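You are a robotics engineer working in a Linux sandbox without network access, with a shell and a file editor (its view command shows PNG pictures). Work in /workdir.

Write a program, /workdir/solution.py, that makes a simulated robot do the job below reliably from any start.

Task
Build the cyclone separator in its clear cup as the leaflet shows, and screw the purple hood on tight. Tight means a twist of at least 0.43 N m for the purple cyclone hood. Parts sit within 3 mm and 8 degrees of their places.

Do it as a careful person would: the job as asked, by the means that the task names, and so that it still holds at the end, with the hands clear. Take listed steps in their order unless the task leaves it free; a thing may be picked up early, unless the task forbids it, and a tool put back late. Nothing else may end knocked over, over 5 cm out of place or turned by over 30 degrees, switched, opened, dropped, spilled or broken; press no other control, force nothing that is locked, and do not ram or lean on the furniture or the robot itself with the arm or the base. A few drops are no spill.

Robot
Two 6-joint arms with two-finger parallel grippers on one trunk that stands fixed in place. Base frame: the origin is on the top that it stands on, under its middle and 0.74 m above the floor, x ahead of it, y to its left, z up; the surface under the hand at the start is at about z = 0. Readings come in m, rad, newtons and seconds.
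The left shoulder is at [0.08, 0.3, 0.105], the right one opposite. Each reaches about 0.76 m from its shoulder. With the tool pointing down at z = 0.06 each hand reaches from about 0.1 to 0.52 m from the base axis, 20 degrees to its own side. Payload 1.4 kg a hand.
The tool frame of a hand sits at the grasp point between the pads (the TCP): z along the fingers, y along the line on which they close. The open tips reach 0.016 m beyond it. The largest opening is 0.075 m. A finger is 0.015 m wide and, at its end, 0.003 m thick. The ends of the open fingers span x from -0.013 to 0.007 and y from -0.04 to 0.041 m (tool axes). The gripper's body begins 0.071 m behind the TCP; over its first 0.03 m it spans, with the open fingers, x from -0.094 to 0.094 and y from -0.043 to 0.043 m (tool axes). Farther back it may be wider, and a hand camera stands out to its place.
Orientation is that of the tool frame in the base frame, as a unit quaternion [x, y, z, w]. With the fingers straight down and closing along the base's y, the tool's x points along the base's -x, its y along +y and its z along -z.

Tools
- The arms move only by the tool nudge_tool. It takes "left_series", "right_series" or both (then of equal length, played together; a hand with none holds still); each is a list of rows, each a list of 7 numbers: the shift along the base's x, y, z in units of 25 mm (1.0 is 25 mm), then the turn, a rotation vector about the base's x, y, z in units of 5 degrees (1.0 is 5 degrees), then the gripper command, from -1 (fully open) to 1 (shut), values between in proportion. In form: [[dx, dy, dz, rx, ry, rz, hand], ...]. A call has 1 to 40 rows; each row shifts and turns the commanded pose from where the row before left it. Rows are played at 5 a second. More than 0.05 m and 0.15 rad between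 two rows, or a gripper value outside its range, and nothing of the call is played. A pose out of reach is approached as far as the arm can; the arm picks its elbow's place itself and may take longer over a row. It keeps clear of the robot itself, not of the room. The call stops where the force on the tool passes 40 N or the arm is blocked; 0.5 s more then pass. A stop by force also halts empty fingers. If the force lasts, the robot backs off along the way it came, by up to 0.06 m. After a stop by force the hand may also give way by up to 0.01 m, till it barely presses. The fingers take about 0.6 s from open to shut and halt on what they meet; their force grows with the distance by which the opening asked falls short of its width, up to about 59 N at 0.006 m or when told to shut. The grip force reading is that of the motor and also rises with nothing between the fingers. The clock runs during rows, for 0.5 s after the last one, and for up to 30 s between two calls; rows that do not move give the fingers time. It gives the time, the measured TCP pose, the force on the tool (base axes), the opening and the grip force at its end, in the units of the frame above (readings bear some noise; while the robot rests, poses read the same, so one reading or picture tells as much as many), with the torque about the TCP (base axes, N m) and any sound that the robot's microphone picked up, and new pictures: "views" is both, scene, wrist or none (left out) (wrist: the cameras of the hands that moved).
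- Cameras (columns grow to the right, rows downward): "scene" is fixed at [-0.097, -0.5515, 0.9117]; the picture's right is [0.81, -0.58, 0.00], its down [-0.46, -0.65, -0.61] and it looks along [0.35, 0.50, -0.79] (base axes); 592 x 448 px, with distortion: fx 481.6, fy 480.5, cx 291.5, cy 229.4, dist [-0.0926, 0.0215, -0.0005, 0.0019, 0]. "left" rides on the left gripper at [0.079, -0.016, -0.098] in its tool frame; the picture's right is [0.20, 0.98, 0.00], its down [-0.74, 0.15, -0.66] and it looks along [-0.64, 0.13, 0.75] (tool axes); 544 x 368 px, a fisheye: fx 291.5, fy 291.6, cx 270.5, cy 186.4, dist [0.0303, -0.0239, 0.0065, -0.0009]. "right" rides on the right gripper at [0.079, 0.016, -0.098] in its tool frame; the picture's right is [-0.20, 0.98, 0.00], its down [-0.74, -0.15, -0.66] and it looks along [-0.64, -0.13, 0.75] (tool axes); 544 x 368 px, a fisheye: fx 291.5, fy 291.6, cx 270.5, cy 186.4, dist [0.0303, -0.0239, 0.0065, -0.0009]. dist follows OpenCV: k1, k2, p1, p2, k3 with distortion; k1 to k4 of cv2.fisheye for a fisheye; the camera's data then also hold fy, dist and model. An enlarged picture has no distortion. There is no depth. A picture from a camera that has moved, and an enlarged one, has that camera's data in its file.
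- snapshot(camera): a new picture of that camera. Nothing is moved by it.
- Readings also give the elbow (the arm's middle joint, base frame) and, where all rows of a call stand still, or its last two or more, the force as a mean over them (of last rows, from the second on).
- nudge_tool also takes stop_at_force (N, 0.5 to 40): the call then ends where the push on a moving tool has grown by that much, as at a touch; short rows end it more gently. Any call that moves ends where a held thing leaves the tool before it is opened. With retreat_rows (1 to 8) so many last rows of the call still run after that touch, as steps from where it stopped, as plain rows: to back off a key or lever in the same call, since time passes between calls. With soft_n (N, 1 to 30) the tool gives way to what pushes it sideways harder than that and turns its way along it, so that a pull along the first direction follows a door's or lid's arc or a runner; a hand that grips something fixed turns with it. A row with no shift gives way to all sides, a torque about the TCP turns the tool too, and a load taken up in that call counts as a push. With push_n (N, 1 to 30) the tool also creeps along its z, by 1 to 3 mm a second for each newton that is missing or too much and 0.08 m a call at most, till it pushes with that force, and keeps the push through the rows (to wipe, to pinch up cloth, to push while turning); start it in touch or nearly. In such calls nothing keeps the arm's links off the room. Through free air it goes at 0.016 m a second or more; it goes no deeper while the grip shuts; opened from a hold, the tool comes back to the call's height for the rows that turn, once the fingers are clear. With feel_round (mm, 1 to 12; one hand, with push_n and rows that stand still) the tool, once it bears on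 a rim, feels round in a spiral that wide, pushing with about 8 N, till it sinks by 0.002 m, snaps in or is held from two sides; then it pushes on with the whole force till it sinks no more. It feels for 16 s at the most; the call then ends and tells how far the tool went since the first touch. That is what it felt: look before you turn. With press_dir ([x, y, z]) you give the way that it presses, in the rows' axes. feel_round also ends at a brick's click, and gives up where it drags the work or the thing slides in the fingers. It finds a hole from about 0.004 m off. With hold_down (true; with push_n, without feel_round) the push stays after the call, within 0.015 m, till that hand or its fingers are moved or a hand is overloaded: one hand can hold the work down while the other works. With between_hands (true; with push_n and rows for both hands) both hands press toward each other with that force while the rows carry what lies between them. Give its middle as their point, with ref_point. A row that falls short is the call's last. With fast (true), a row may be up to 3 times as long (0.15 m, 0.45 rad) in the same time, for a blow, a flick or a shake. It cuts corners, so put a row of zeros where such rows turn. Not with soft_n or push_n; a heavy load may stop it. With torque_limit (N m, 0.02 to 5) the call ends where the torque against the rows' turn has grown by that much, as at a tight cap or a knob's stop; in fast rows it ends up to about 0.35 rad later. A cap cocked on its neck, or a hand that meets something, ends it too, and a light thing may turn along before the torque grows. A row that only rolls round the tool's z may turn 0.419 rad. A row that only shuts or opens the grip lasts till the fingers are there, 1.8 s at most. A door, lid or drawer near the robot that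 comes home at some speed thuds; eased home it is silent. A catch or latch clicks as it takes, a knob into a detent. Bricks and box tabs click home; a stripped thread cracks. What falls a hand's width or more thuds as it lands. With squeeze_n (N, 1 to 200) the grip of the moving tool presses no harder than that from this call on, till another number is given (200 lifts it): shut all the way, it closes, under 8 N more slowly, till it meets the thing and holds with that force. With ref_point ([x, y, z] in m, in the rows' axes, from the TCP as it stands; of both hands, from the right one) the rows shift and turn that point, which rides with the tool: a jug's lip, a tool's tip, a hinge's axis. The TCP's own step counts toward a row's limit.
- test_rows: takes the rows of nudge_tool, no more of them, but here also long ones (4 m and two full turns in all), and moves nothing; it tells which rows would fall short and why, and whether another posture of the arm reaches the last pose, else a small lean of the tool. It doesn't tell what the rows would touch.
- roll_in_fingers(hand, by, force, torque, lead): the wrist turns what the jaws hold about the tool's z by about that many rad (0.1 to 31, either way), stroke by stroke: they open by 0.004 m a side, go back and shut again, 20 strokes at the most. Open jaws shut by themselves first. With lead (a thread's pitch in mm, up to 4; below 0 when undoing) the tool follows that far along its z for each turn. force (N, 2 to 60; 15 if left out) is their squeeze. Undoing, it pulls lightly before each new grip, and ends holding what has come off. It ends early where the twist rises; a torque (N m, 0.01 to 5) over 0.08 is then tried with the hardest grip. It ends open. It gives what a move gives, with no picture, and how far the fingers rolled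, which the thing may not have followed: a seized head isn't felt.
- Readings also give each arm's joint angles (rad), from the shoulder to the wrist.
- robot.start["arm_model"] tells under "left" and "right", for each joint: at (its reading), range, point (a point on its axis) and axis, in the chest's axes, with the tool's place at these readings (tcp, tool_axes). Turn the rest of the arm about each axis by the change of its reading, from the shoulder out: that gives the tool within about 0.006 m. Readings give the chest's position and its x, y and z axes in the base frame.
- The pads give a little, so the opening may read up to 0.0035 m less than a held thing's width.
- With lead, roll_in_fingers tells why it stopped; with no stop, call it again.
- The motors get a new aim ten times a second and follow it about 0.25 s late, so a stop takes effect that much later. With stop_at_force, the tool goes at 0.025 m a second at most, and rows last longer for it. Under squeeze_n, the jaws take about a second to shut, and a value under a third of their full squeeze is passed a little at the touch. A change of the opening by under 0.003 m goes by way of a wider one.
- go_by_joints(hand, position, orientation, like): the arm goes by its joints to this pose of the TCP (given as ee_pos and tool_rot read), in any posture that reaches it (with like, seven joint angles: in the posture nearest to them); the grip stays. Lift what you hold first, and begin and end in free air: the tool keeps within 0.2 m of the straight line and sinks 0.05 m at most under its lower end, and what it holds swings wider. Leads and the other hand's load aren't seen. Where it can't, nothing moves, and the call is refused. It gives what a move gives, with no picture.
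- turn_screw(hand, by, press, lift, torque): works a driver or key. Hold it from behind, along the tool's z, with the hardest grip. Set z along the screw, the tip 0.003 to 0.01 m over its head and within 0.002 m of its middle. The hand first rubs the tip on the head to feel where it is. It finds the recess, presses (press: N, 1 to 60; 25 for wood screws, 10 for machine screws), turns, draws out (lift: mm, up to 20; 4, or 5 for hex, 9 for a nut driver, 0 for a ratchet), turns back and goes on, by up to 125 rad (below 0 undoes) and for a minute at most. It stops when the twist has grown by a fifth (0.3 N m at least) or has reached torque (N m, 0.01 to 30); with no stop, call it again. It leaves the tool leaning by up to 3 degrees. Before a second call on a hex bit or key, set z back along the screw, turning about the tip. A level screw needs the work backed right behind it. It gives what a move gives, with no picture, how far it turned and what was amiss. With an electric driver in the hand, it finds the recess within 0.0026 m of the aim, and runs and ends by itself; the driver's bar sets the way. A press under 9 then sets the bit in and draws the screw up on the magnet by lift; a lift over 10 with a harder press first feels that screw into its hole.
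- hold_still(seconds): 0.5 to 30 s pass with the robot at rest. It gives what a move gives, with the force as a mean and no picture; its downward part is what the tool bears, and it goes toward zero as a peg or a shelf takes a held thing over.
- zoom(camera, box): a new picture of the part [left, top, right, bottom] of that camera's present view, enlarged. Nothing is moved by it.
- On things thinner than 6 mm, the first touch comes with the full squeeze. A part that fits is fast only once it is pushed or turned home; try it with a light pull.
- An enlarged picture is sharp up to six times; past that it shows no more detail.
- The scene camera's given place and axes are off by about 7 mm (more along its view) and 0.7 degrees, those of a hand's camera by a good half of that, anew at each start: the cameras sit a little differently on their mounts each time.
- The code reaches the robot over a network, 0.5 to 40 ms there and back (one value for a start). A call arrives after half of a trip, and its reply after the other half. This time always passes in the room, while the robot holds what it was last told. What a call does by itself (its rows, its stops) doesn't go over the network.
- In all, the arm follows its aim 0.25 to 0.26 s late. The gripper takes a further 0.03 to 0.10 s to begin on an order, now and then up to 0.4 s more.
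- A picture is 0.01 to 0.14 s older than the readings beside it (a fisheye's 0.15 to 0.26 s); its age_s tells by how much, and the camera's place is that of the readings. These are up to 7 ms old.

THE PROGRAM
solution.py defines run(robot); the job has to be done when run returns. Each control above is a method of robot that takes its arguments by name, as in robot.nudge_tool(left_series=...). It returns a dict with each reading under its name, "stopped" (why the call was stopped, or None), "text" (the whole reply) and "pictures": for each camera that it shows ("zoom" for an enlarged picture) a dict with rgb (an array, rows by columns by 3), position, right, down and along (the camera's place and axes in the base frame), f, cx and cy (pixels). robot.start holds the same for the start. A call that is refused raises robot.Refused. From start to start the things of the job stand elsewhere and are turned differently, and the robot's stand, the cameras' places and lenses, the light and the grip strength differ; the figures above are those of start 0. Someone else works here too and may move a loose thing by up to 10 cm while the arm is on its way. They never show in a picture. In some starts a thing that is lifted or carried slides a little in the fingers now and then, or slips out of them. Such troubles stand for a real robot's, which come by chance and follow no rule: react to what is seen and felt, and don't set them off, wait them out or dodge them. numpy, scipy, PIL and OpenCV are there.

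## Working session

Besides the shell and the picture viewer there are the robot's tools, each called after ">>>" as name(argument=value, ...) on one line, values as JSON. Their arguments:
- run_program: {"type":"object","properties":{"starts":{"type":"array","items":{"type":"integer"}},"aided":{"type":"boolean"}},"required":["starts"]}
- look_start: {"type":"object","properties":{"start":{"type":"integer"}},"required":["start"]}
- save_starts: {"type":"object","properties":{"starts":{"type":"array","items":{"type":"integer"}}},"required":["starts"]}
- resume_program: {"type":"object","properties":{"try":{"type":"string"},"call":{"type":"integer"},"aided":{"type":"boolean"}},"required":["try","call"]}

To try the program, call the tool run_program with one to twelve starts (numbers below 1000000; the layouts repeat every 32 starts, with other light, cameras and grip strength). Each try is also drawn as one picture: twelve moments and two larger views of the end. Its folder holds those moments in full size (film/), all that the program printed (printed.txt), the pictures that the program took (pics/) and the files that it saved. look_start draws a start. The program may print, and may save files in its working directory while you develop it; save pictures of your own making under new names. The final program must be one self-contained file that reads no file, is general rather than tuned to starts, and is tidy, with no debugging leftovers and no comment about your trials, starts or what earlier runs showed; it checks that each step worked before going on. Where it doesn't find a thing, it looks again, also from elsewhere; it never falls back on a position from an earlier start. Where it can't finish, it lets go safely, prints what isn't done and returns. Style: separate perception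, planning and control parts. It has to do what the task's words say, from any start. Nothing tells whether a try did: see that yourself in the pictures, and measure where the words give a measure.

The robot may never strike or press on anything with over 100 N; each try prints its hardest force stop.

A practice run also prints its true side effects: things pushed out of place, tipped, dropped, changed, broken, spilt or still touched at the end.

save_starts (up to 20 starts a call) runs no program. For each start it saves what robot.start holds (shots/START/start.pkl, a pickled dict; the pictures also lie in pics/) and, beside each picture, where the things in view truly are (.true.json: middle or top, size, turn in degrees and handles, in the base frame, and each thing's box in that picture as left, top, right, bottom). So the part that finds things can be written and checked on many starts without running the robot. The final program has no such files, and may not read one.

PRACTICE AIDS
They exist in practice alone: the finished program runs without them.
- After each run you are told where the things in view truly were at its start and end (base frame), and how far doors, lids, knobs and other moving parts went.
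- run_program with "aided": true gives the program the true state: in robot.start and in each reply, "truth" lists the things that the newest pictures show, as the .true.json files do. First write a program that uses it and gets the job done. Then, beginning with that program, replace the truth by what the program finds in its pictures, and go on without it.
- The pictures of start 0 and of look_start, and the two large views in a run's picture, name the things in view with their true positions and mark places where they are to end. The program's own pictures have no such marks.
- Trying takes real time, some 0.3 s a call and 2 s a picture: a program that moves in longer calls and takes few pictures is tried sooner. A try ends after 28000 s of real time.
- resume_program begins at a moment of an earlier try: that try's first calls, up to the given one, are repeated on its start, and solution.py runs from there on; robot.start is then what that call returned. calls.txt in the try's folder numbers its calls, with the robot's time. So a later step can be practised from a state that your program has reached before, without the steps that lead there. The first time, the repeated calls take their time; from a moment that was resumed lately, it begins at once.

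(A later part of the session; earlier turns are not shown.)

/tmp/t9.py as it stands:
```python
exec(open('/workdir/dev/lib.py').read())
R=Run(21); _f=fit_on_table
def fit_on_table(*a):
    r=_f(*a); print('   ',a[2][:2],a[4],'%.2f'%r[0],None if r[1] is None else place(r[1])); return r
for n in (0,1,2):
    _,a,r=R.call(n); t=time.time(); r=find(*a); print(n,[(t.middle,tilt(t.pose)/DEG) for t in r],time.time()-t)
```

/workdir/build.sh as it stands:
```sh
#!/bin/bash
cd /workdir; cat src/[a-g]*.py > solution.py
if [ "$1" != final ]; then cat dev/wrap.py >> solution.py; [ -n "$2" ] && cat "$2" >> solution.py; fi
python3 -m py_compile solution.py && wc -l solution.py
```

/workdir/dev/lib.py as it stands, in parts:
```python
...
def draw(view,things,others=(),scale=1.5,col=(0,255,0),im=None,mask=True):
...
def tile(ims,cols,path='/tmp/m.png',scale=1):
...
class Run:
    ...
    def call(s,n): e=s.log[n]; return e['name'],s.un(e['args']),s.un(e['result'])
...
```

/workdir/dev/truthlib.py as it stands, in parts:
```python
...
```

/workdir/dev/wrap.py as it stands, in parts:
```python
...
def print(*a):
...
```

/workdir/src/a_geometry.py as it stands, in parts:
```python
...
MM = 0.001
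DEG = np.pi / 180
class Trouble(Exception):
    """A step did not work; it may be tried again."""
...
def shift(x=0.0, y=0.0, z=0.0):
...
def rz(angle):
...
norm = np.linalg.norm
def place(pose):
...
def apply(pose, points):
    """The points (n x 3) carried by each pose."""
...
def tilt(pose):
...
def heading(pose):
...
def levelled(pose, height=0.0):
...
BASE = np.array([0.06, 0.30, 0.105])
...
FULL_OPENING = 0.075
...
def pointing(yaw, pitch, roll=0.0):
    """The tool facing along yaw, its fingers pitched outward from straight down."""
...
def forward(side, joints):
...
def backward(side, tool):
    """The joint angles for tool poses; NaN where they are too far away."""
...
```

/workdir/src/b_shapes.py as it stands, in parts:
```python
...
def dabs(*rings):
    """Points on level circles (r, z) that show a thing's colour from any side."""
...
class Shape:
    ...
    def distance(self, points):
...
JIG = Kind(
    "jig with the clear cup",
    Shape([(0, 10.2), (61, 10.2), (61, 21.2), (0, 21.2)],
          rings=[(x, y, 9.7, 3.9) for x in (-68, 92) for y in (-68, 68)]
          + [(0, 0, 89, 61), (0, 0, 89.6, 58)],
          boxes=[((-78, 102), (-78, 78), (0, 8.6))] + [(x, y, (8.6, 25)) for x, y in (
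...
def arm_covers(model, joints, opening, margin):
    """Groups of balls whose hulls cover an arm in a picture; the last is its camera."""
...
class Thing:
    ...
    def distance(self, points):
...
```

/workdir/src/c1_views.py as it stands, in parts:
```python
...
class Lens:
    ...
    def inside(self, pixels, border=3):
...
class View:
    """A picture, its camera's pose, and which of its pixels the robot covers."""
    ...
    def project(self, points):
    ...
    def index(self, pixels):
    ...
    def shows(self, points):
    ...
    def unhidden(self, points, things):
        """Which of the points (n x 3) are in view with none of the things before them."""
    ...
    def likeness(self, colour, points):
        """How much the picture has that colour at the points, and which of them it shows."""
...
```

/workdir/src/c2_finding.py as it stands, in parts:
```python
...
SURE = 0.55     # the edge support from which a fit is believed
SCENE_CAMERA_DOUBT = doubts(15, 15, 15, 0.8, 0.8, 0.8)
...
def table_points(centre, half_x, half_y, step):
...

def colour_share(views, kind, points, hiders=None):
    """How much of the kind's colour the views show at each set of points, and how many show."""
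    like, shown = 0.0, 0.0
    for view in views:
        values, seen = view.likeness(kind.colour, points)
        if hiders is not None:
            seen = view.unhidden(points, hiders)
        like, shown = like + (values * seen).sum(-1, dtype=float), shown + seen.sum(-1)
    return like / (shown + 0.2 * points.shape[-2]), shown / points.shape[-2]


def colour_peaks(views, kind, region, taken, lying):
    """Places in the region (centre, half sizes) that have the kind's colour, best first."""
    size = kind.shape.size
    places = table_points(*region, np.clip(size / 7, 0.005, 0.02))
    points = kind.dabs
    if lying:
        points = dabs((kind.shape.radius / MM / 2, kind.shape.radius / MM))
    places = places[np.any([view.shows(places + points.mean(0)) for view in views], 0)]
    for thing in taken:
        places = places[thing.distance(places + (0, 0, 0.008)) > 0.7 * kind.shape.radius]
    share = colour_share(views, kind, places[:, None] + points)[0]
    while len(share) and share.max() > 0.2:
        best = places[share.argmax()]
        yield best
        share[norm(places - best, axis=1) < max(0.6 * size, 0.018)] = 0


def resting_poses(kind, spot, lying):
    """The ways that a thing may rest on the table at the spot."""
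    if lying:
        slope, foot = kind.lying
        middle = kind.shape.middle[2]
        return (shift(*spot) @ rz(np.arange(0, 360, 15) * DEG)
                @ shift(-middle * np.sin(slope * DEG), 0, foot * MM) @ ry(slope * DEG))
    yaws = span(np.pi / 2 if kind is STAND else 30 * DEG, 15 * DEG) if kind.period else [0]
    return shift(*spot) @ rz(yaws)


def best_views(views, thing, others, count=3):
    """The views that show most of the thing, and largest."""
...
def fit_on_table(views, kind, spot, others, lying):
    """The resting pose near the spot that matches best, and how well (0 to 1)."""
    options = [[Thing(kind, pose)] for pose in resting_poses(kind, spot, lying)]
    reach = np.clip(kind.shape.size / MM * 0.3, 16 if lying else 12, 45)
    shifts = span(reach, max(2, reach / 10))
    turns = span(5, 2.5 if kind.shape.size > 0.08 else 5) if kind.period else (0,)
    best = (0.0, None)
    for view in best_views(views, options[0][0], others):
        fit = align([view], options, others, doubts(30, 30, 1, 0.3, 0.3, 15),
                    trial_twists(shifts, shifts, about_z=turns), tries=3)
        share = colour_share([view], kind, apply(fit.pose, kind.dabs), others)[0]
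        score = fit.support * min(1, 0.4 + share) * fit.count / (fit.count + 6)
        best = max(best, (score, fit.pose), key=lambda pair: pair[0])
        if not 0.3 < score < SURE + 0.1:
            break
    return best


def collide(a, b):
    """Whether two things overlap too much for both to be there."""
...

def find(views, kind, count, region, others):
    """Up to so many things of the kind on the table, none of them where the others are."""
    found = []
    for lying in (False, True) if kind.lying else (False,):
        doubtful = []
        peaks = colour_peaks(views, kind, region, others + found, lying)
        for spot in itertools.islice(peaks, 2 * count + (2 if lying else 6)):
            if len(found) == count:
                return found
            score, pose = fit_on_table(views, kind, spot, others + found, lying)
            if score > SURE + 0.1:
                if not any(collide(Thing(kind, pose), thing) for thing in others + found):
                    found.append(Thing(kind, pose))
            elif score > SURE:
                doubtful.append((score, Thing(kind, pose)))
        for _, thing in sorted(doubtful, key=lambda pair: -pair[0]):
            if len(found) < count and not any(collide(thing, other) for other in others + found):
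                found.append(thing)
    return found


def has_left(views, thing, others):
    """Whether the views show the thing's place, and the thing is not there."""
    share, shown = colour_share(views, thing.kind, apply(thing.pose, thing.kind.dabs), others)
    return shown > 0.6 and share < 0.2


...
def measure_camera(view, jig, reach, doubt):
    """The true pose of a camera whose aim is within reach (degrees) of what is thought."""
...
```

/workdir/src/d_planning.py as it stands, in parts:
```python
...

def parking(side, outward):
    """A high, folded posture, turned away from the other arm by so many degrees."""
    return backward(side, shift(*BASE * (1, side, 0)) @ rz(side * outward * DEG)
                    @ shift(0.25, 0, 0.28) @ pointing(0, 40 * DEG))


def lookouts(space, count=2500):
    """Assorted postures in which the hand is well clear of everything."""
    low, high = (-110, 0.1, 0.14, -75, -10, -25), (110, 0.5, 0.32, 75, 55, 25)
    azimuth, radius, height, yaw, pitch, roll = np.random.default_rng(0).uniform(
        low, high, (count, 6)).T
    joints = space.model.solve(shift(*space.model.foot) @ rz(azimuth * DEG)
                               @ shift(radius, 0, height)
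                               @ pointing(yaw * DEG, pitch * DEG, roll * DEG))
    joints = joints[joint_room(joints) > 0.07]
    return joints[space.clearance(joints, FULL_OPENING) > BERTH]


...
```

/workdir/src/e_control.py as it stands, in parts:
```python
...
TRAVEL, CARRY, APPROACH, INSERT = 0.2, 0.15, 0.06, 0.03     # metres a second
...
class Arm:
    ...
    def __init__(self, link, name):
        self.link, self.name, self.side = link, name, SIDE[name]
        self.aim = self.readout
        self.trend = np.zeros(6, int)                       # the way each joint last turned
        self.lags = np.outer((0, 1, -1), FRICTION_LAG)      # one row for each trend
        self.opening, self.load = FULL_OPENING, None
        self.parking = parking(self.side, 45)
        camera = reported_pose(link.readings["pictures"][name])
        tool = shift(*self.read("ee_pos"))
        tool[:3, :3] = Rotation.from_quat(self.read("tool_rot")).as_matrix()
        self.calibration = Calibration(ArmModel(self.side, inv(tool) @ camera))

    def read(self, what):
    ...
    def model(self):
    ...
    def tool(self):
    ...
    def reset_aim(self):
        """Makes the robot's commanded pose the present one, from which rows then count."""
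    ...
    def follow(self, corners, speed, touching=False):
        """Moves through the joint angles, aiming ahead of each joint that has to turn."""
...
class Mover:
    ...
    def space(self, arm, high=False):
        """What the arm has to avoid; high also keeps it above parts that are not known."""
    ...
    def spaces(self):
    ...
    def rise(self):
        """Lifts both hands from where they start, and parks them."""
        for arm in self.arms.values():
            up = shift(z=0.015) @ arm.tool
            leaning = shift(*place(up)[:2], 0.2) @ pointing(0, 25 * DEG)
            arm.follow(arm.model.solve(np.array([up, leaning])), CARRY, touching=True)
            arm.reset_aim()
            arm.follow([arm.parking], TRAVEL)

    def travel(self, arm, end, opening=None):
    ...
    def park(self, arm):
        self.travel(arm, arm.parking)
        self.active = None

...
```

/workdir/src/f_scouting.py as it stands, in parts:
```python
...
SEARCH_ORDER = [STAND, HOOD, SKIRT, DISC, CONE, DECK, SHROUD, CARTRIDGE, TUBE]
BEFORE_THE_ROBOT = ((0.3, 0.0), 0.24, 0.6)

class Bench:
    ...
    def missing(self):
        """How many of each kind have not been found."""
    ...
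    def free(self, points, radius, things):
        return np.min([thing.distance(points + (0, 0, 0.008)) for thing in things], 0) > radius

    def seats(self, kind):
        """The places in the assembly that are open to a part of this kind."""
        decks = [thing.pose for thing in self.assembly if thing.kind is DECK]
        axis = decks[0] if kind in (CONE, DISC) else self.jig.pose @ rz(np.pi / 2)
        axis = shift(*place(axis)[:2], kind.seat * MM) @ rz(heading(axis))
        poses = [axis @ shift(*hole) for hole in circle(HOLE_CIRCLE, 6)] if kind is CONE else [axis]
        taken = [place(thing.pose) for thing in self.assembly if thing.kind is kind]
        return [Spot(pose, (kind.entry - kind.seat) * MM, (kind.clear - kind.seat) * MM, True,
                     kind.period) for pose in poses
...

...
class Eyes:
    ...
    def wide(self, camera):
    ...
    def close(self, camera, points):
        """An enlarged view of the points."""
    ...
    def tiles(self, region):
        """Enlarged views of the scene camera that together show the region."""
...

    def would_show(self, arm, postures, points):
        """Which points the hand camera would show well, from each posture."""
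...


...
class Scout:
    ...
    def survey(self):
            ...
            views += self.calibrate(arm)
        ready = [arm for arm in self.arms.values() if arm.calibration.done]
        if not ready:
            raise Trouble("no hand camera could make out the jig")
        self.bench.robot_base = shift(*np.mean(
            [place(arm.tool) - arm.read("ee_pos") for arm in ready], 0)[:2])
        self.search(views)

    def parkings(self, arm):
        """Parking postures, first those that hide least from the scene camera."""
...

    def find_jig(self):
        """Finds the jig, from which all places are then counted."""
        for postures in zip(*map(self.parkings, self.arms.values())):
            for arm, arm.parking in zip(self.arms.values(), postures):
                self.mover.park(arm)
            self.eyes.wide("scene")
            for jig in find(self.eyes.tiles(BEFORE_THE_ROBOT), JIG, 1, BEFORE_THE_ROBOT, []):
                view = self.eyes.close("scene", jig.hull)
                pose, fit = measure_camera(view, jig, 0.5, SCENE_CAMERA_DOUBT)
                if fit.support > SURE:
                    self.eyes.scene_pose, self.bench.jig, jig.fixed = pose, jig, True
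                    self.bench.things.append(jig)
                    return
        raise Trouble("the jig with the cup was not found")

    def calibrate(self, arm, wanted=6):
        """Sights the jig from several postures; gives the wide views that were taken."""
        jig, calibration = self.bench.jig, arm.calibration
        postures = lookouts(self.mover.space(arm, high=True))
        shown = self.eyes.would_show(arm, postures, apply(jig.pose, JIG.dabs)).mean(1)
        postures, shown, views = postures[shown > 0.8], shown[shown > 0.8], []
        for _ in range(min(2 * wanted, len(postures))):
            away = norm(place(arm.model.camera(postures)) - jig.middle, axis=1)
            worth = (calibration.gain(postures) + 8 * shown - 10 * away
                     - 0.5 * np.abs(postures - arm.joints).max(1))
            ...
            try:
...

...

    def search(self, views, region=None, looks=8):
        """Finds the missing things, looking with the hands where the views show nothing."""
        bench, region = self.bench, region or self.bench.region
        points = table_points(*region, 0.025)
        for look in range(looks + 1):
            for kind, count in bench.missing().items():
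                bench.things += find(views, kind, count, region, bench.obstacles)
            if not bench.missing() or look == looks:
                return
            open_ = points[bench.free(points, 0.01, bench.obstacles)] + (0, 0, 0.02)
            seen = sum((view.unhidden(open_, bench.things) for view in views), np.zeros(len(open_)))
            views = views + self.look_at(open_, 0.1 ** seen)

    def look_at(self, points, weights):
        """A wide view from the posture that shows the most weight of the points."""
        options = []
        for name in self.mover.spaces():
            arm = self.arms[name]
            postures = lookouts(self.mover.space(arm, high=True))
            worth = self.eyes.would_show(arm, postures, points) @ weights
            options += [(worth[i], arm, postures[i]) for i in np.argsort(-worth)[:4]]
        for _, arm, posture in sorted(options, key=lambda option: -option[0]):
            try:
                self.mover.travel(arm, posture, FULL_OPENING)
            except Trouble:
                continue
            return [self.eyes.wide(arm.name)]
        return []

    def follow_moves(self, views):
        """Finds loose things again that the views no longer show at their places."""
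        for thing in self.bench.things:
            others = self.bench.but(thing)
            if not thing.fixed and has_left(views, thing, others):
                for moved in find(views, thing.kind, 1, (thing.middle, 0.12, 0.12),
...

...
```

```bash
cd /workdir; python3 - <<'E'
p='src/c2_finding.py'; s=open(p).read()
s=s.replace("< max(0.6 * size, 0.018)] = 0","< max(0.35 * size, 0.018)] = 0")
a=s.index("def find("); b=s.index("def has_left")
s=s[:a]+'''def find(views, kind, count, region, others):
    """Up to so many things of the kind on the table, none of them where the others are."""
    found, doubtful = [], []

    def accept(thing):
        if len(found) < count and not any(collide(thing, other) for other in others + found):
            found.append(thing)

    for lying in (False, True) if kind.lying else (False,):
        peaks = colour_peaks(views, kind, region, others + found, lying)
        for spot in itertools.islice(peaks, 2 * count + (3 if lying else 10)):
            if len(found) == count:
                return found
            score, pose = fit_on_table(views, kind, spot, others + found, lying)
            if score > SURE + 0.1:
                accept(Thing(kind, pose))
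            elif score > SURE - 0.1:
                doubtful.append((score, Thing(kind, pose)))
    for _, thing in sorted(doubtful, key=lambda pair: -pair[0]):
        accept(thing)
    return found


'''+s[b:]
open(p,'w').write(s)
p='src/f_scouting.py'; s=open(p).read()
a=s.index("    def parkings"); b=s.index("    def calibrate")
s=s[:a]+'''    def find_jig(self):
        """Finds the jig, from which all places are then counted."""
        points = table_points(*BEFORE_THE_ROBOT, 0.02)
        hidden = {name: np.ones(len(points)) for name in self.arms}
        for _ in range(4):
            for name, arm in self.arms.items():
                postures = parkings(arm.side)
                covered = np.array([~self.eyes.scene_past(arm, joints).shows(points)
                                    for joints in postures])
                best = (covered @ hidden[name] + 0.01 * hidden[name].sum() * np.arange(4)).argmin()
                hidden[name] *= 1 + 9 * covered[best]
                arm.parking = postures[best]
                self.mover.park(arm)
            self.eyes.wide("scene")
            for jig in find(self.eyes.tiles(BEFORE_THE_ROBOT), JIG, 1, BEFORE_THE_ROBOT, []):
                jig = Thing(JIG, levelled(jig.pose), fixed=True)
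                view = self.eyes.close("scene", jig.hull)
                pose, fit = measure_camera(view, jig, 0.5, SCENE_CAMERA_DOUBT)
                if fit.support > SURE - 0.1:
                    self.eyes.scene_pose, self.bench.jig, self.bench.things = pose, jig, [jig]
                    return
        raise Trouble("the jig with the cup was not found")

'''+s[b:]
s=s.replace('''    def would_show(''','''    def scene_past(self, arm, joints):
        """What the scene camera would show with the arm in that posture."""
        return View(self.first_pictures["scene"], self.scene_pose,
                    arm_covers(arm.model, joints, FULL_OPENING, 0))

    def would_show(''')
s=s.replace("BEFORE_THE_ROBOT = ((0.3, 0.0), 0.24, 0.6)","BEFORE_THE_ROBOT = ((0.3, 0.0), 0.2, 0.5)")
a=s.index("    def search("); b=s.index("    def follow_moves")
s=s[:a]+'''    def search(self, views, region=None, looks=8):
        """Finds the missing things, looking with the hands where the views show nothing."""
        bench, region = self.bench, region or self.bench.region
        points = table_points(*region, 0.025) + (0, 0, 0.02)
        weights = np.ones(len(points))
        for look in range(looks + 1):
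            for kind, count in bench.missing().items():
                bench.things += find(views, kind, count, region, bench.obstacles)
            if not bench.missing() or look == looks:
                return
            weights *= bench.free(points, 0.005, bench.obstacles)
            for view in views:
                weights[view.unhidden(points, bench.things)] *= 0.2
            views, looked_at = self.look_at(points, weights / (weights.sum() + 1e-12))
            weights[looked_at] *= 0.5

    def look_at(self, points, weights):
        """Views from the posture that shows most of the weighted points, and those points."""
        options = []
        for name in self.mover.spaces():
            arm = self.arms[name]
            postures = lookouts(self.mover.space(arm, high=True))
            shown = self.eyes.would_show(arm, postures, points)
            worth = shown @ weights * (1.5 if arm is self.mover.active else 1)
            options += [(worth[i], arm, postures[i], shown[i]) for i in np.argsort(-worth)[:4]]
        for _, arm, posture, shown in sorted(options, key=lambda option: -option[0]):
            try:
                self.mover.travel(arm, posture, FULL_OPENING)
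            except Trouble:
                continue
            return [self.eyes.wide(arm.name)], shown
        raise Trouble("neither hand can look round")

'''+s[b:]
s=s.replace("thing.distance(points + (0, 0, 0.008))","thing.distance(points * (1, 1, 0) + (0, 0, 0.008))")
s=s.replace('''        ready = [arm for arm in self.arms.values() if arm.calibration.done]
        if not ready:
            raise Trouble("no hand camera could make out the jig")
        self.bench.robot_base = shift(*np.mean(
            [place(arm.tool) - arm.read("ee_pos") for arm in ready], 0)[:2])
''','''        ready = [arm for arm in self.arms.values() if arm.calibration.done]
        if not ready:
            raise Trouble("no hand camera could make out the jig")
        drift = [place(arm.model.tool(arm.home) - forward(arm.side, arm.home)) for arm in ready]
        self.bench.robot_base = shift(*np.mean(drift, 0)[:2])
''')
s=s.replace('''        axis = shift(*place(axis)[:2], kind.seat * MM) @ rz(heading(axis))
''','''        axis = levelled(axis, kind.seat * MM)
''')
open(p,'w').write(s)
p='src/d_planning.py'; s=open(p).read()
a=s.index("def parking("); b=s.index("def lookouts")
s=s[:a]+'''def parkings(side):
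    """High postures that are turned away from the other arm."""
    outward, radius = np.array([(45, 80, 115, 115), (0.25, 0.25, 0.25, 0.38)])
    return backward(side, shift(*BASE * (1, side, 0)) @ rz(side * outward * DEG)
                    @ shift(radius, 0, 0.28) @ pointing(0, 42 * DEG))


'''+s[b:]
open(p,'w').write(s)
p='src/e_control.py'; s=open(p).read()
s=s.replace("self.parking = parking(self.side, 45)","self.home, self.parking = self.readout, parkings(self.side)[0]")
s=s.replace('''"""Lifts both hands from where they start, and parks them."""''','''"""Lifts both hands from where they start."""''')
s=s.replace('''            arm.reset_aim()
            arm.follow([arm.parking], TRAVEL)
''','''            arm.reset_aim()
''')
s=s.replace('''        self.travel(arm, arm.parking)
        self.active = None''','''        if np.abs(arm.joints - arm.parking).max() > 3 * DEG:
            self.travel(arm, arm.parking)
        self.active = None''')
open(p,'w').write(s)
E
python3 /tmp/t9.py | grep -v ' 0\.[01]'; ./build.sh dev
```

```text
0 [] 2.9693961143493652
1 [] 2.91001033782959
2271 solution.py
```

```bash
cd /workdir; cat > /tmp/t9.py <<'E'
exec(open('/workdir/dev/lib.py').read())
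R=Run(21); ims=[]
for n in (0,1):
    _,a,r=R.call(n); views=a[0]; spot=np.array([0.292,0.047,0]); th=Thing(JIG,shift(*spot))
    print(colour_share(views,JIG,apply(th.pose,JIG.dabs)), [ (v.num,v.unhidden(apply(th.pose,JIG.dabs),[]).mean()) for v in views], fit_on_table(views,JIG,spot,[],False)[0])
    print([np.round(p[:2],3) for p in itertools.islice(colour_peaks(views,JIG,a[3],[],False),14)])
    for v in best_views(views,th,[])[:2]:
        v.likeness('wood',np.zeros((1,3))); ims+=[draw(v,[th],scale=0.8),cv2.cvtColor(cv2.resize((v.likenesses['wood']*255).astype(np.uint8),None,fx=1.6,fy=1.6),cv2.COLOR_GRAY2RGB)]
tile(ims,4)
E
python3 /tmp/t9.py
```

```text
(np.float64(0.6418846412138505), np.float64(2.0)) [(1, np.float64(0.5)), (2, np.float64(0.5)), (3, np.float64(0.0)), (4, np.float64(0.5)), (5, np.float64(0.5)), (6, np.float64(0.0)), (7, np.float64(0.0)), (8, np.float64(0.0)), (9, np.float64(0.0))] 0.5577539206716567
[array([0.3  , 0.163]), array([ 0.354, -0.218]), array([ 0.246, -0.236]), array([0.173, 0.163]), array([ 0.227, -0.345]), array([0.173, 0.036]), array([ 0.118, -0.345]), array([0.427, 0.054]), array([ 0.318, -0.163]), array([ 0.173, -0.345]), array([ 0.209, -0.272]), array([ 0.409, -0.345]), array([ 0.3  , -0.254]), array([ 0.3  , -0.345])]
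(np.float64(0.6628136201338334), np.float64(2.0)) [(11, np.float64(0.5)), (12, np.float64(0.5)), (13, np.float64(0.0)), (14, np.float64(0.5)), (15, np.float64(0.5)), (16, np.float64(0.0)), (17, np.float64(0.0)), (18, np.float64(0.0)), (19, np.float64(0.0))] 0.5838558038461887
[array([ 0.354, -0.254]), array([ 0.246, -0.236]), array([0.3  , 0.163]), array([ 0.227, -0.345]), array([0.173, 0.054]), array([0.173, 0.163]), array([ 0.209, -0.272]), array([ 0.118, -0.345]), array([ 0.173, -0.345]), array([ 0.409, -0.272]), array([ 0.391, -0.599]), array([ 0.336, -0.599]), array([ 0.3  , -0.272]), array([0.427, 0.163])]
```

View /tmp/m.png

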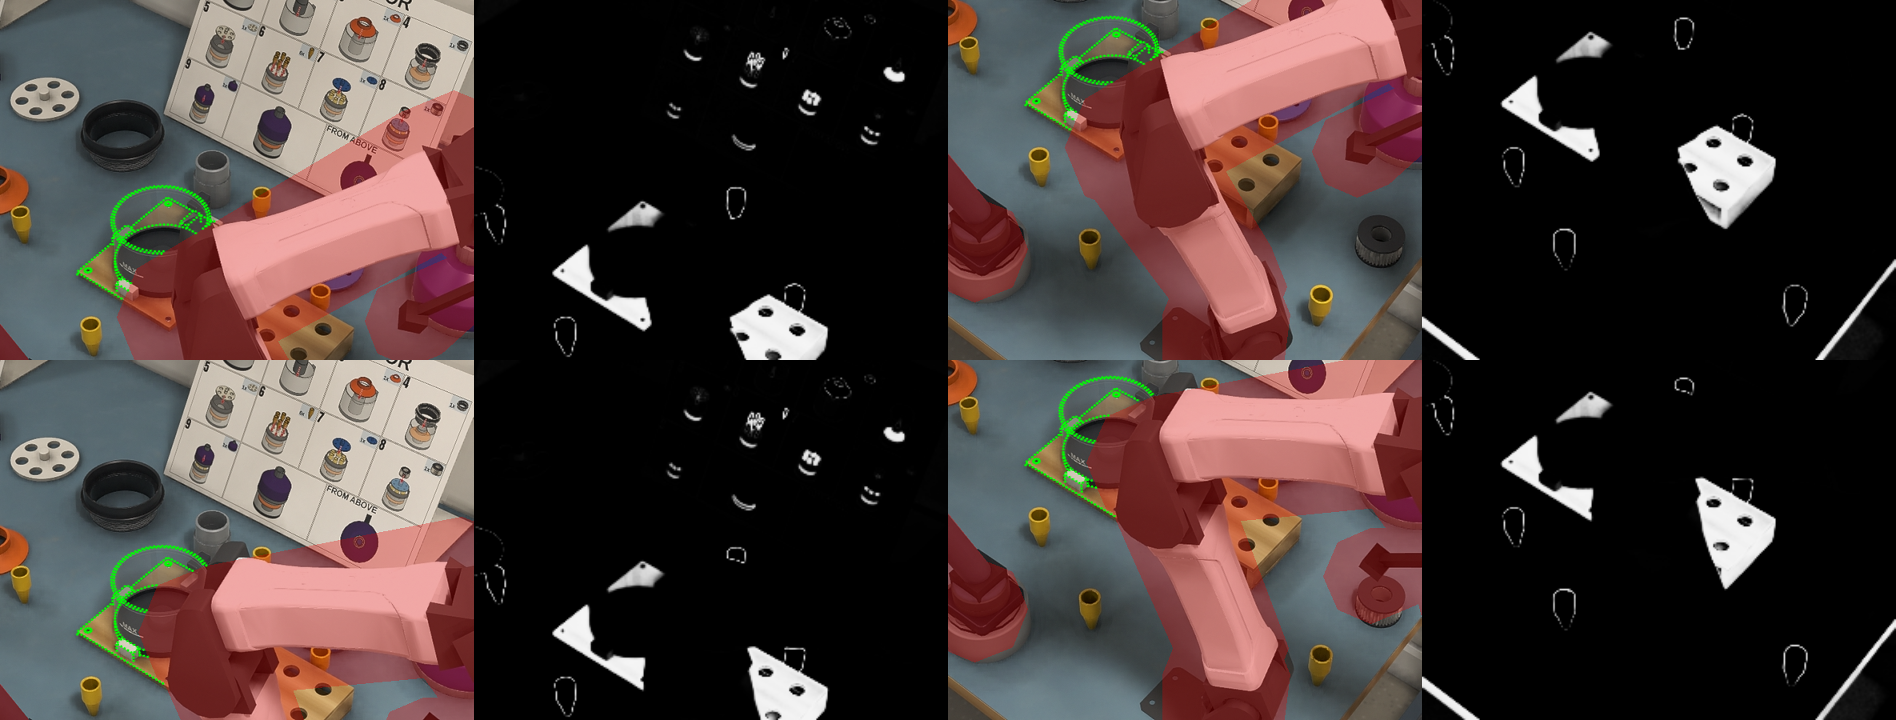

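```bash
cd /workdir; python3 - <<'E'
p='src/c2_finding.py'; s=open(p).read()
a=s.index("def colour_share"); b=s.index("def resting_poses")
s=s[:a]+'''def colour_share(views, thing, others):
    """How much of its colour the views show on the thing, and how much of it they show."""
    points = apply(thing.pose, thing.kind.dabs)
    like, shown = 0.0, 0.0
    for view in views:
        seen = view.unhidden(points, others)
        like += (view.likeness(thing.kind.colour, points)[0] * seen).mean(dtype=float)
        shown += seen.mean()
    return like / (shown + 0.2), shown


def colour_peaks(views, kind, region, taken, lying):
    """Places in the region (centre, half sizes) that have the kind's colour, best first."""
    size, radius = kind.shape.size, kind.shape.radius
    points = dabs((radius / MM / 2, radius / MM)) if lying else kind.dabs
    places = table_points(*region, np.clip(size / 7, 0.005, 0.02))
    for thing in taken:
        places = places[thing.distance(places + (0, 0, 0.008)) > 0.6 * radius]
    like, shown = np.zeros((2, len(places)))
    for view in views:
        near = view.lens.inside(view.project(places), -40)
        values, seen = view.likeness(kind.colour, places[near, None] + points)
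        like[near] += values.mean(1, dtype=float)
        shown[near] += seen.mean(1)
    share = like / (shown + 0.2)
    while len(share) and share.max() > 0.2:
        best = places[share.argmax()]
        yield best
        share[norm(places - best, axis=1) < max(0.35 * size, 0.018)] = 0


'''+s[b:]
s=s.replace("colour_share([view], kind, apply(fit.pose, kind.dabs), others)[0]","colour_share([view], Thing(kind, fit.pose), others)[0]")
s=s.replace("colour_share(views, thing.kind, apply(thing.pose, thing.kind.dabs), others)","colour_share(views, thing, others)")
open(p,'w').write(s)
E
cat > /tmp/t9.py <<'E'
exec(open('/workdir/dev/lib.py').read())
R=Run(21)
for n in (0,1,2):
    _,a,r=R.call(n); t=time.time(); r=find(*a); print(n,[(t.middle,tilt(t.pose)/DEG) for t in r],time.time()-t)
E
python3 /tmp/t9.py; ./build.sh dev
```

```text
0 [(array([0.303, 0.046, 0.043]), np.float64(0.5514154303152188))] 2.9630391597747803
1 [(array([0.304, 0.046, 0.043]), np.float64(0.5902891995709687))] 2.311081647872925
2 [(array([0.304, 0.046, 0.044]), np.float64(0.2742109662133972))] 2.2564122676849365
2274 solution.py
```

>>> run_program(starts=[32], aided=true)

```text
start 32: the program ran to its end; ended at 210 s after 303 calls; force stops 0; side effects: none; picture: runs/022_start32/film.png
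truly, at the start (base frame, m): grey dust tube middle [0.443, 0.103, 0.034], turned 120.0 degrees; orange dust skirt middle [0.258, 0.349, 0.014], turned 76.0 degrees; mesh shroud middle [0.442, 0.268, 0.025], turned 62.0 degrees; white cone deck middle [0.455, 0.441, 0.01], turned 142.0 degrees; yellow cyclone cone middle [0.076, -0.092, 0.027], turned 170.0 degrees; yellow cyclone cone middle [0.217, 0.243, 0.027], turned 12.0 degrees; yellow cyclone cone middle [0.13, 0.036, 0.027], turned -100.0 degrees; yellow cyclone cone middle [0.346, -0.145, 0.027], turned 173.0 degrees; yellow cyclone cone middle [0.172, -0.335, 0.027], turned -73.0 degrees; yellow cyclone cone middle [0.445, 0.02, 0.027], turned 63.0 degrees; blue vortex disc middle [0.427, -0.1, 0.018], turned -90.0 degrees; small pleated cartridge middle [0.301, -0.335, 0.015], turned 140.0 degrees; purple cyclone hood middle [0.489, -0.269, 0.053], turned -121.0 degrees; cone stand middle [0.282, -0.13, 0.02], turned -90.0 degrees; clear cyclone cup middle [0.308, 0.065, 0.049], turned -90.0 degrees; cyclone leaflet middle [0.636, 0.065, 0.133], turned -90.0 degrees
truly, at the end (base frame, m): grey dust tube middle [0.292, 0.065, 0.048], turned 107.0 degrees; orange dust skirt middle [0.292, 0.065, 0.059], turned -13.0 degrees; mesh shroud middle [0.442, 0.268, 0.025], turned 62.0 degrees; white cone deck middle [0.455, 0.441, 0.01], turned 142.0 degrees; yellow cyclone cone middle [0.076, -0.092, 0.027], turned 170.0 degrees; yellow cyclone cone middle [0.217, 0.243, 0.027], turned 12.0 degrees; yellow cyclone cone middle [0.13, 0.036, 0.027], turned -100.0 degrees; yellow cyclone cone middle [0.346, -0.145, 0.027], turned 173.0 degrees; yellow cyclone cone middle [0.172, -0.335, 0.027], turned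 -73.0 degrees; yellow cyclone cone middle [0.445, 0.02, 0.027], turned 63.0 degrees; blue vortex disc middle [0.427, -0.1, 0.018], turned -90.0 degrees; small pleated cartridge middle [0.301, -0.335, 0.015], turned 140.0 degrees; purple cyclone hood middle [0.489, -0.269, 0.053], turned -121.0 degrees; red comb middle [0.302, 0.62, 0.024], turned -90.0 degrees; comb board middle [0.272, 0.62, 0.011], turned -90.0 degrees; clear turbo brush cover middle [0.426, 0.62, 0.029], turned -90.0 degrees
putting in the orange dust skirt: it is no longer where it was seen
putting in the orange dust skirt: it is no longer where it was seen
putting in the orange dust skirt: it does not sit right
putting in the mesh shroud: it is no longer where it was seen
putting in the mesh shroud: it is no longer where it was seen
putting in the mesh shroud: it is no longer where it was seen
putting in the mesh shroud: it is no longer where it was seen
putting in the mesh shroud: it is no longer where it was seen
putting in the mesh shroud: it is no longer where it was seen
putting in the mesh shroud: it is no longer where it was seen
Stopped: putting in the mesh shroud did not work. Not done: putting in the mesh shroud, putting in the white cone deck, putting in the yellow cyclone cone, putting in the yellow cyclone cone, putting in the yellow cyclone cone, putting in the yellow cyclone cone, putting in the yellow cyclone cone, putting in the yellow cyclone cone, putting in the blue vortex disc, putting in the small pleated cartridge, putting in the purple cyclone hood, screwing it tight.
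end; to do: 12 real 366
```

```bash
cd /workdir; cut -c1-200 runs/022_start32/notes.txt | grep -v 'v0.20 at' | grep -v measure_camera | head -120
```

```text
   2.1    l v0.15T at [396 294 200] err [-1.1 -0.7 -0.3 0.0 -0.0 0.1] F [2 1 0] Mz 0.01 w 74.9
   5.0    r v0.15T at [397 -295 200] err [-1.6 -0.5 0.3 -0.2 0.0 -0.1] F [2 -0 2] Mz 0.03 w 75.2
  10.8 #0 find v4 1.9s jig with the clear cup 1 of 1 [303 46 43]
  35.5 #14 measure_tcp v22 0.4s [1.6 1.2 -9.2]
  35.5 == calibrate 39s real 58 [-0.2 -0.0 0.3 4.7 0.4 3.0 14.9 -21.4 -3.3 -0.4 -0.4 -0.0 -4.5 -2.4 7.6 0.0 -0.1 0.1] resid 1.0 0.7 1.5 0.7 1.1 1.1
  62.0 #27 measure_tcp v34 0.4s [-3.0 1.7 2.3]
  62.0 == calibrate 39s real 98 [0.3 0.4 -0.4 1.7 -1.4 2.2 7.7 -12.0 -4.6 0.2 -0.8 -0.0 3.2 2.0 -1.3 -0.1 0.3 -0.0] resid 0.9 1.1 0.6 1.5 1.7 0.7
  62.0 #28 find v34 0.9s cone stand 1 of 1 [278 -149 20]
  62.0 #29 find v34 0.2s purple cyclone hood 1 of 1 [484 -297 53]
  62.0 #30 find v34 0.3s orange dust skirt 1 of 1 [260 330 14]
  62.0 #31 find v34 0.3s blue vortex disc 1 of 1 [425 -121 16]
  62.0 #32 find v34 0.9s yellow cyclone cone 6 of 6 [72 -108 27] [167 -353 27] [129 21 27] [217 225 28] [444 -2 27] [341 -166 27]
  62.0 #33 find v34 0.3s white cone deck 1 of 1 [461 424 10]
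  62.0 #34 find v34 0.2s mesh shroud 1 of 1 [444 249 25]
  62.0 #35 find v34 0.6s small pleated cartridge 1 of 1 [296 -355 15]
  62.0 #36 find v34 0.4s grey dust tube 1 of 1 [443 83 34]
  62.0 == survey 98s real 102 base [-2.8 -20.5 0.0] true offset [-1.3 -19.0 0.0 0.0 0.0 -0.7]
         stand err[0.3 -0.3 -0.0] tilt 0.1/0 yaw 0.1 true[282 -130 20]
         hood err[0.8 -6.1 -0.1] tilt 0.1/0 true[489 -269 53]
         skirt err[-0.4 -0.0 0.3] tilt 0.5/0 true[258 349 14]
         disc err[1.6 0.0 -2.2] tilt 0.1/0 yaw -0.0 true[427 -100 18]
         cone err[-0.2 0.3 0.1] tilt 0.3/0 true[76 -92 27]
         cone err[1.5 -0.8 -0.1] tilt 0.2/0 true[172 -335 27]
         cone err[0.5 1.4 0.0] tilt 0.1/0 true[130 36 27]
         cone err[-0.7 0.3 0.5] tilt 0.1/0 true[217 243 27]
         cone err[1.3 -1.4 -0.5] tilt 0.2/0 true[445 20 27]
         cone err[-0.5 -1.0 -0.1] tilt 0.1/0 true[346 -145 27]
         deck err[2.6 3.8 0.1] tilt 0.1/0 yaw -0.2 true[455 441 10]
         shroud err[0.9 1.6 -0.1] tilt 0.4/0 true[442 268 25]
         cartridge err[1.6 -1.0 -0.1] tilt 0.1/0 true[301 -335 15]
         tube err[1.1 0.9 -0.5] tilt 0.0/0 true[443 103 34]
  62.0 == choose_move 1s real 110 GREY DUST TUBE left cost 0.3 pitch 20 final True[28 25 87 47 90 -4][46 3 111 44 91 -1]
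  70.1 #51 measure_loose v43 0.1s tube sup 0.57 n 454 moved [3.1 -1.5 -1.1 -0.1 -0.5 4.5] err[3.9 -0.5 -1.6] tilt 0.5/0 true[443 103 34]
  72.4    l v0.06 at [441 86 65] err [-0.1 2.4 1.3 -0.1 -0.1 -0.1] F [-1 1 1] Mz -0.03 w 68.8
  73.3    l v0.03 at [441 87 62] err [-0.1 2.6 -1.1 0.2 0.3 0.2] F [-2 1 -2] Mz -0.04 w 68.8
  74.2    l v0.03 at [442 84 64] err [1.2 0.2 0.3 -0.0 -0.2 0.0] F [-2 2 -0] Mz -0.01 w 68.8
  77.0    l v0.06 at [442 83 87] err [-1.0 0.4 -2.1 0.3 0.5 -0.0] F [-0 1 -2] Mz 0.02 w 44.5
  77.0 #53 measure_held v44 0.4s tube sup 0.52 n 420 moved [-0.4 0.2 1.9 -0.1 -0.2 -0.0] err[2.0 0.4 1.1] tilt 0.2/1 true[443 103 56]
  80.4    l v0.15 at [289 47 167] err [0.6 -0.4 -0.5 0.1 0.1 0.4] F [0 -2 1] Mz -0.05 w 44.5
  82.5    l v0.06 at [288 47 107] err [-0.9 -0.4 1.9 -0.1 -0.2 -0.2] F [1 -0 -0] Mz -0.03 w 44.4
  82.5 #54 measure_held v45 0.4s tube sup 0.54 n 444 moved [0.7 -0.1 -5.3 0.0 -0.1 0.0] err[2.2 -0.7 0.1] tilt 0.3/1 true[290 65 71]
  82.5 #55 measure_assembly v46 0.1s sup 0.72 n 550 top moves [1.2 -0.7 0.7] [-0.1 -0.3 0.0]
  84.0    l v0.03 at [289 47 104] err [-0.5 0.2 -2.7 0.0 0.7 -0.4] F [-3 0 -2] Mz 0.03 w 44.4
  84.9    l v0.03 at [290 47 106] err [0.7 -0.2 -0.9 -0.1 0.3 0.1] F [0 -0 -1] Mz -0.03 w 44.4
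  86.0    l v0.03T at [289 47 95] err [0.2 -0.3 0.8 -0.3 -0.0 0.3] F [0 -1 0] Mz 0.03 w 44.4
  87.6    l v0.03T at [289 48 83] err [-0.5 0.7 6.7 -0.2 -0.3 -0.1] F [-0 0 8] Mz -0.01 w 44.4
  87.6 == lower 4s real 137 True z -0.3
  91.3    l v0.06 at [276 58 126] err [-0.6 0.1 0.7 -0.3 -0.2 -0.2] F [1 1 -1] Mz -0.02 w 56.1
  91.3 #56 measure_assembly v47 0.1s sup 0.73 n 612 top moves [1.3 -0.1 0.7] [-0.1 -0.2 0.1]
  91.3 #57 measure_seated v47 0.1s tube sup 0.70 n 222 moved [0.6 -0.2 -1.2 -0.1 -0.1 0.0] err[2.1 -0.3 -1.0] tilt 0.4/0 true[292 65 48]
  91.3 == choose_move 0s real 147 ORANGE DUST SKIRT left cost 0.4 pitch 20 final True[-11 -23 143 41 98 16][46 3 111 44 91 -1]
  95.3 #71 measure_loose v55 0.1s skirt sup 0.52 n 465 moved [4.1 5.2 -1.7 0.6 0.1 -0.5] err[3.7 5.1 -1.4] tilt 0.5/0 true[258 349 14]
  95.3 #72 find v56 0.5s orange dust skirt 1 of 1 [262 334 14]
  95.3 PRINT putting in the orange dust skirt: it is no longer where it was seen
  99.8    l v0.06 at [231 314 121] err [0.3 0.3 1.8 0.2 -0.2 0.0] F [0 1 -1] Mz 0.00 w 75.1
  99.8 == choose_move 0s real 160 ORANGE DUST SKIRT left cost 0.4 pitch 25 final True[-9 -28 147 38 102 22][47 -1 117 38 91 -1]
 101.8 #86 measure_loose v64 0.1s skirt sup 0.49 n 470 moved [1.6 2.2 -2.0 0.3 0.2 -6.4] err[3.4 5.5 -1.8] tilt 0.5/0 true[258 349 14]
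 101.8 #87 find v65 0.2s orange dust skirt 1 of 1 [260 332 16]
 101.8 PRINT putting in the orange dust skirt: it is no longer where it was seen
 106.0    l v0.06 at [226 309 118] err [0.3 -1.0 0.3 -0.1 -0.2 0.2] F [-0 1 -1] Mz -0.01 w 75.1
 106.0 == choose_move 0s real 172 ORANGE DUST SKIRT left cost 0.5 pitch 20 final True[-9 -22 142 43 103 33][46 3 111 44 91 -1]
 107.9 #101 measure_loose v73 0.1s skirt sup 0.56 n 437 moved [2.3 3.5 -4.1 -0.1 0.5 5.6] err[1.8 4.9 -2.5] tilt 0.7/0 true[258 349 14]
 110.5    l v0.06 at [258 333 31] err [-1.4 1.5 -0.6 0.2 0.2 0.1] F [-1 -0 1] Mz 0.04 w 75.1
 111.4    l v0.03 at [259 332 30] err [-0.2 0.6 -1.0 -0.0 0.1 0.1] F [0 1 -0] Mz 0.00 w 75.1
 114.2    l v0.06 at [262 331 58] err [-0.3 -0.6 -0.4 -0.1 0.2 -0.0] F [-0 0 -1] Mz 0.02 w 52.7
 114.2 #103 measure_held v74 0.3s skirt sup 0.49 n 427 moved [1.8 -2.0 4.7 -0.5 -0.8 0.6] err[0.1 2.5 1.8] tilt 0.6/0 true[261 349 39]
 120.0    l v0.15 at [287 46 136] err [-1.8 -1.3 1.0 -0.5 0.0 -0.1] F [-0 -0 1] Mz -0.02 w 52.7
 121.1    l v0.06 at [288 48 127] err [-0.1 0.3 -0.6 0.4 -0.1 -0.2] F [0 0 2] Mz 0.00 w 52.7
 121.1 #104 measure_held v75 0.4s skirt sup 0.48 n 428 moved [0.1 -0.0 -0.1 0.0 -0.5 -0.2] err[0.9 -0.7 1.3] tilt 0.7/1 true[291 66 108]
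 121.1 #105 measure_assembly v76 0.1s sup 0.73 n 392 top moves [1.2 -0.6 0.5] [-0.1 -0.3 0.0]
 122.6    l v0.03 at [290 49 123] err [0.4 1.6 -1.2 0.2 0.1 0.2] F [-1 1 -1] Mz 0.03 w 52.7
 123.5    l v0.03 at [290 47 123] err [0.8 -0.5 -0.9 -0.1 0.1 -0.2] F [-0 1 -1] Mz 0.03 w 52.7
 124.6    l v0.03T at [290 47 113] err [0.8 -0.5 0.6 -0.0 -0.2 0.2] F [-1 -1 -0] Mz -0.01 w 52.7
 125.9    l v0.03T at [289 46 100] err [-0.3 -1.7 2.0 -0.2 -0.1 -0.2] F [-0 0 1] Mz 0.03 w 52.7
 127.2    l v0.03T at [289 45 86] err [-0.2 -1.8 1.6 -0.1 -0.2 -0.4] F [-0 0 -0] Mz 0.02 w 52.7
 128.6    l v0.03T at [288 46 77] err [-1.1 -0.8 6.9 -0.1 0.2 -0.3] F [-0 1 8] Mz 0.01 w 52.7
 128.6 == lower 8s real 201 True z -0.1
 132.3    l v0.06 at [279 57 120] err [1.3 -0.3 0.0 0.1 -0.1 0.0] F [0 0 -1] Mz 0.01 w 63.8
 132.3 #106 measure_assembly v77 0.1s sup 0.69 n 703 top moves [1.0 -0.5 0.8] [-0.1 -0.3 0.0]
 132.3 #107 measure_seated v77 0.1s skirt sup 0.72 n 166 moved [-0.7 0.0 -1.7 2.0 2.5 5.0] err[0.9 0.1 -1.0] tilt 2.9/0 true[292 64 59]
 132.3 PRINT putting in the orange dust skirt: it does not sit right
 136.3    l v0.06 at [269 68 162] err [0.8 -0.3 -0.5 -0.0 0.0 0.2] F [-0 -0 -1] Mz 0.06 w 74.5
 136.3 == choose_move 1s real 215 ORANGE DUST SKIRT left cost 0.2 pitch 25 final True[45 2 113 42 86 -12][47 -1 117 38 91 -1]
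 138.3 #121 measure_loose v85 0.1s skirt sup 0.60 n 272 moved [-2.1 1.9 3.2 -0.0 -0.1 -2.8] err[-2.2 2.4 1.5] tilt 3.1/0 true[292 64 59]
 140.4    l v0.06 at [286 52 82] err [0.3 0.1 1.3 -0.1 -0.0 -0.1] F [-0 0 2] Mz -0.05 w 74.5
 143.8    l v0.06 at [286 52 105] err [-0.9 0.7 -1.4 0.3 -0.1 -0.0] F [1 -0 -1] Mz 0.01 w 52.0
 143.8 #123 measure_held v86 0.4s skirt sup 0.48 n 445 moved [3.3 -4.0 -0.4 -1.8 -1.5 -1.5] err[0.8 -0.3 1.7] tilt 0.9/0 true[291 64 82]
 147.0    l v0.15 at [283 51 139] err [-1.2 -1.7 -0.3 0.0 -0.1 -0.2] F [0 0 1] Mz 0.01 w 52.0
 148.1    l v0.06 at [285 52 131] err [0.0 -0.9 -0.6 0.0 0.3 -0.1] F [-1 -1 0] Mz 0.04 w 52.0
 148.1 #124 measure_held v87 0.4s skirt sup 0.48 n 444 moved [-0.1 0.1 0.1 0.2 -0.1 -1.2] err[0.8 -0.8 1.4] tilt 0.3/0 true[291 65 108]
 148.1 #125 measure_assembly v88 0.1s sup 0.71 n 412 top moves [0.7 -1.5 0.4] [-0.2 -0.2 -0.1]
 149.9    l v0.03 at [285 51 127] err [0.1 -0.4 -0.1 0.2 0.3 0.0] F [1 -1 0] Mz 0.01 w 52.0
 151.2    l v0.03T at [285 51 115] err [0.2 0.2 -0.2 0.1 -0.0 0.1] F [0 -1 -0] Mz 0.01 w 52.0
 152.5    l v0.03T at [285 51 100] err [-0.5 0.2 -1.2 0.2 0.1 0.1] F [0 1 1] Mz 0.02 w 52.0
 153.8    l v0.03T at [285 51 87] err [-0.7 0.2 -0.8 -0.0 -0.0 0.0] F [-1 -1 1] Mz 0.00 w 52.0
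 155.4    l v0.03T at [284 52 81] err [-1.0 0.6 7.8 -0.3 -0.1 0.0] F [-0 -1 8] Mz 0.01 w 52.0
 155.4 == lower 10s real 248 True z 0.8
 159.1    l v0.06 at [273 66 124] err [0.3 -0.5 0.6 -0.1 -0.1 0.1] F [-1 0 -0] Mz 0.03 w 64.0
 159.1 #126 measure_assembly v89 0.1s sup 0.70 n 694 top moves [0.9 -1.0 0.8] [-0.2 -0.2 -0.0]
 159.1 #127 measure_seated v89 0.1s skirt sup 0.70 n 174 moved [-1.6 1.5 0.4 1.4 1.2 6.3] err[-0.4 0.2 1.2] tilt 1.5/0 true[292 65 59]
 159.1 == choose_move 1s real 261 MESH SHROUD left cost 0.1 pitch 20 final True[-3 14 105 40 92 1][37 0 107 52 93 4]
 162.9 #140 measure_loose v97 0.1s shroud sup 0.47 n 742 moved [2.4 -0.2 -1.7 0.4 0.2 1.8] err[3.3 1.3 -1.8] tilt 0.4/0 true[442 268 25]
 162.9 #141 find v98 0.3s mesh shroud 1 of 1 [444 248 25]
 162.9 PRINT putting in the mesh shroud: it is no longer where it was seen
 167.2    l v0.06 at [404 299 137] err [1.7 -0.2 0.1 0.0 0.0 -0.1] F [-0 -0 -0] Mz 0.01 w 38.0
 167.2 == choose_move 1s real 277 MESH SHROUD left cost 0.1 pitch 25 final True[-1 8 113 34 98 12][38 -4 112 46 94 5]
 169.3 #154 measure_loose v106 0.1s shroud sup 0.45 n 755 moved [2.6 1.5 -1.0 0.4 0.3 2.3] err[3.3 2.4 -1.1] tilt 0.4/0 true[442 268 25]
 169.3 #155 find v107 0.2s mesh shroud 1 of 1 [444 248 25]
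 169.3 PRINT putting in the mesh shroud: it is no longer where it was seen
 173.5    l v0.06 at [385 290 134] err [-0.4 -0.1 0.9 -0.0 -0.2 0.1] F [1 0 -1] Mz -0.02 w 38.0
 173.5 == choose_move 1s real 293 MESH SHROUD left cost 0.1 pitch 20 final True[-3 15 104 40 90 -4][37 0 107 52 93 4]
 175.7 #168 measure_loose v115 0.1s shroud sup 0.50 n 712 moved [1.9 0.2 -1.0 0.9 0.0 -6.9] err[2.8 1.1 -1.1] tilt 0.5/0 true[442 268 25]
 175.7 #169 find v116 0.3s mesh shroud 1 of 1 [444 248 25]
 175.7 PRINT putting in the mesh shroud: it is no longer where it was seen
 179.9    l v0.06 at [408 306 137] err [-0.3 -0.5 1.6 0.0 -0.1 0.0] F [-1 -1 -1] Mz 0.00 w 37.8
 179.9 == choose_move 1s real 308 MESH SHROUD left cost 0.1 pitch 25 final True[-3 11 110 33 90 -3][38 -4 112 46 94 5]
 182.0 #182 measure_loose v124 0.1s shroud sup 0.47 n 727 moved [3.2 0.5 -0.4 0.7 0.0 -4.5] err[3.8 1.3 -0.5] tilt 0.4/0 true[442 268 25]
 182.0 #183 find v125 0.4s mesh shroud 1 of 1 [444 248 25]
 182.0 PRINT putting in the mesh shroud: it is no longer where it was seen
 186.3    l v0.06 at [397 304 131] err [0.2 1.0 -0.7 0.2 0.0 -0.1] F [-1 -0 -1] Mz 0.00 w 37.3
```

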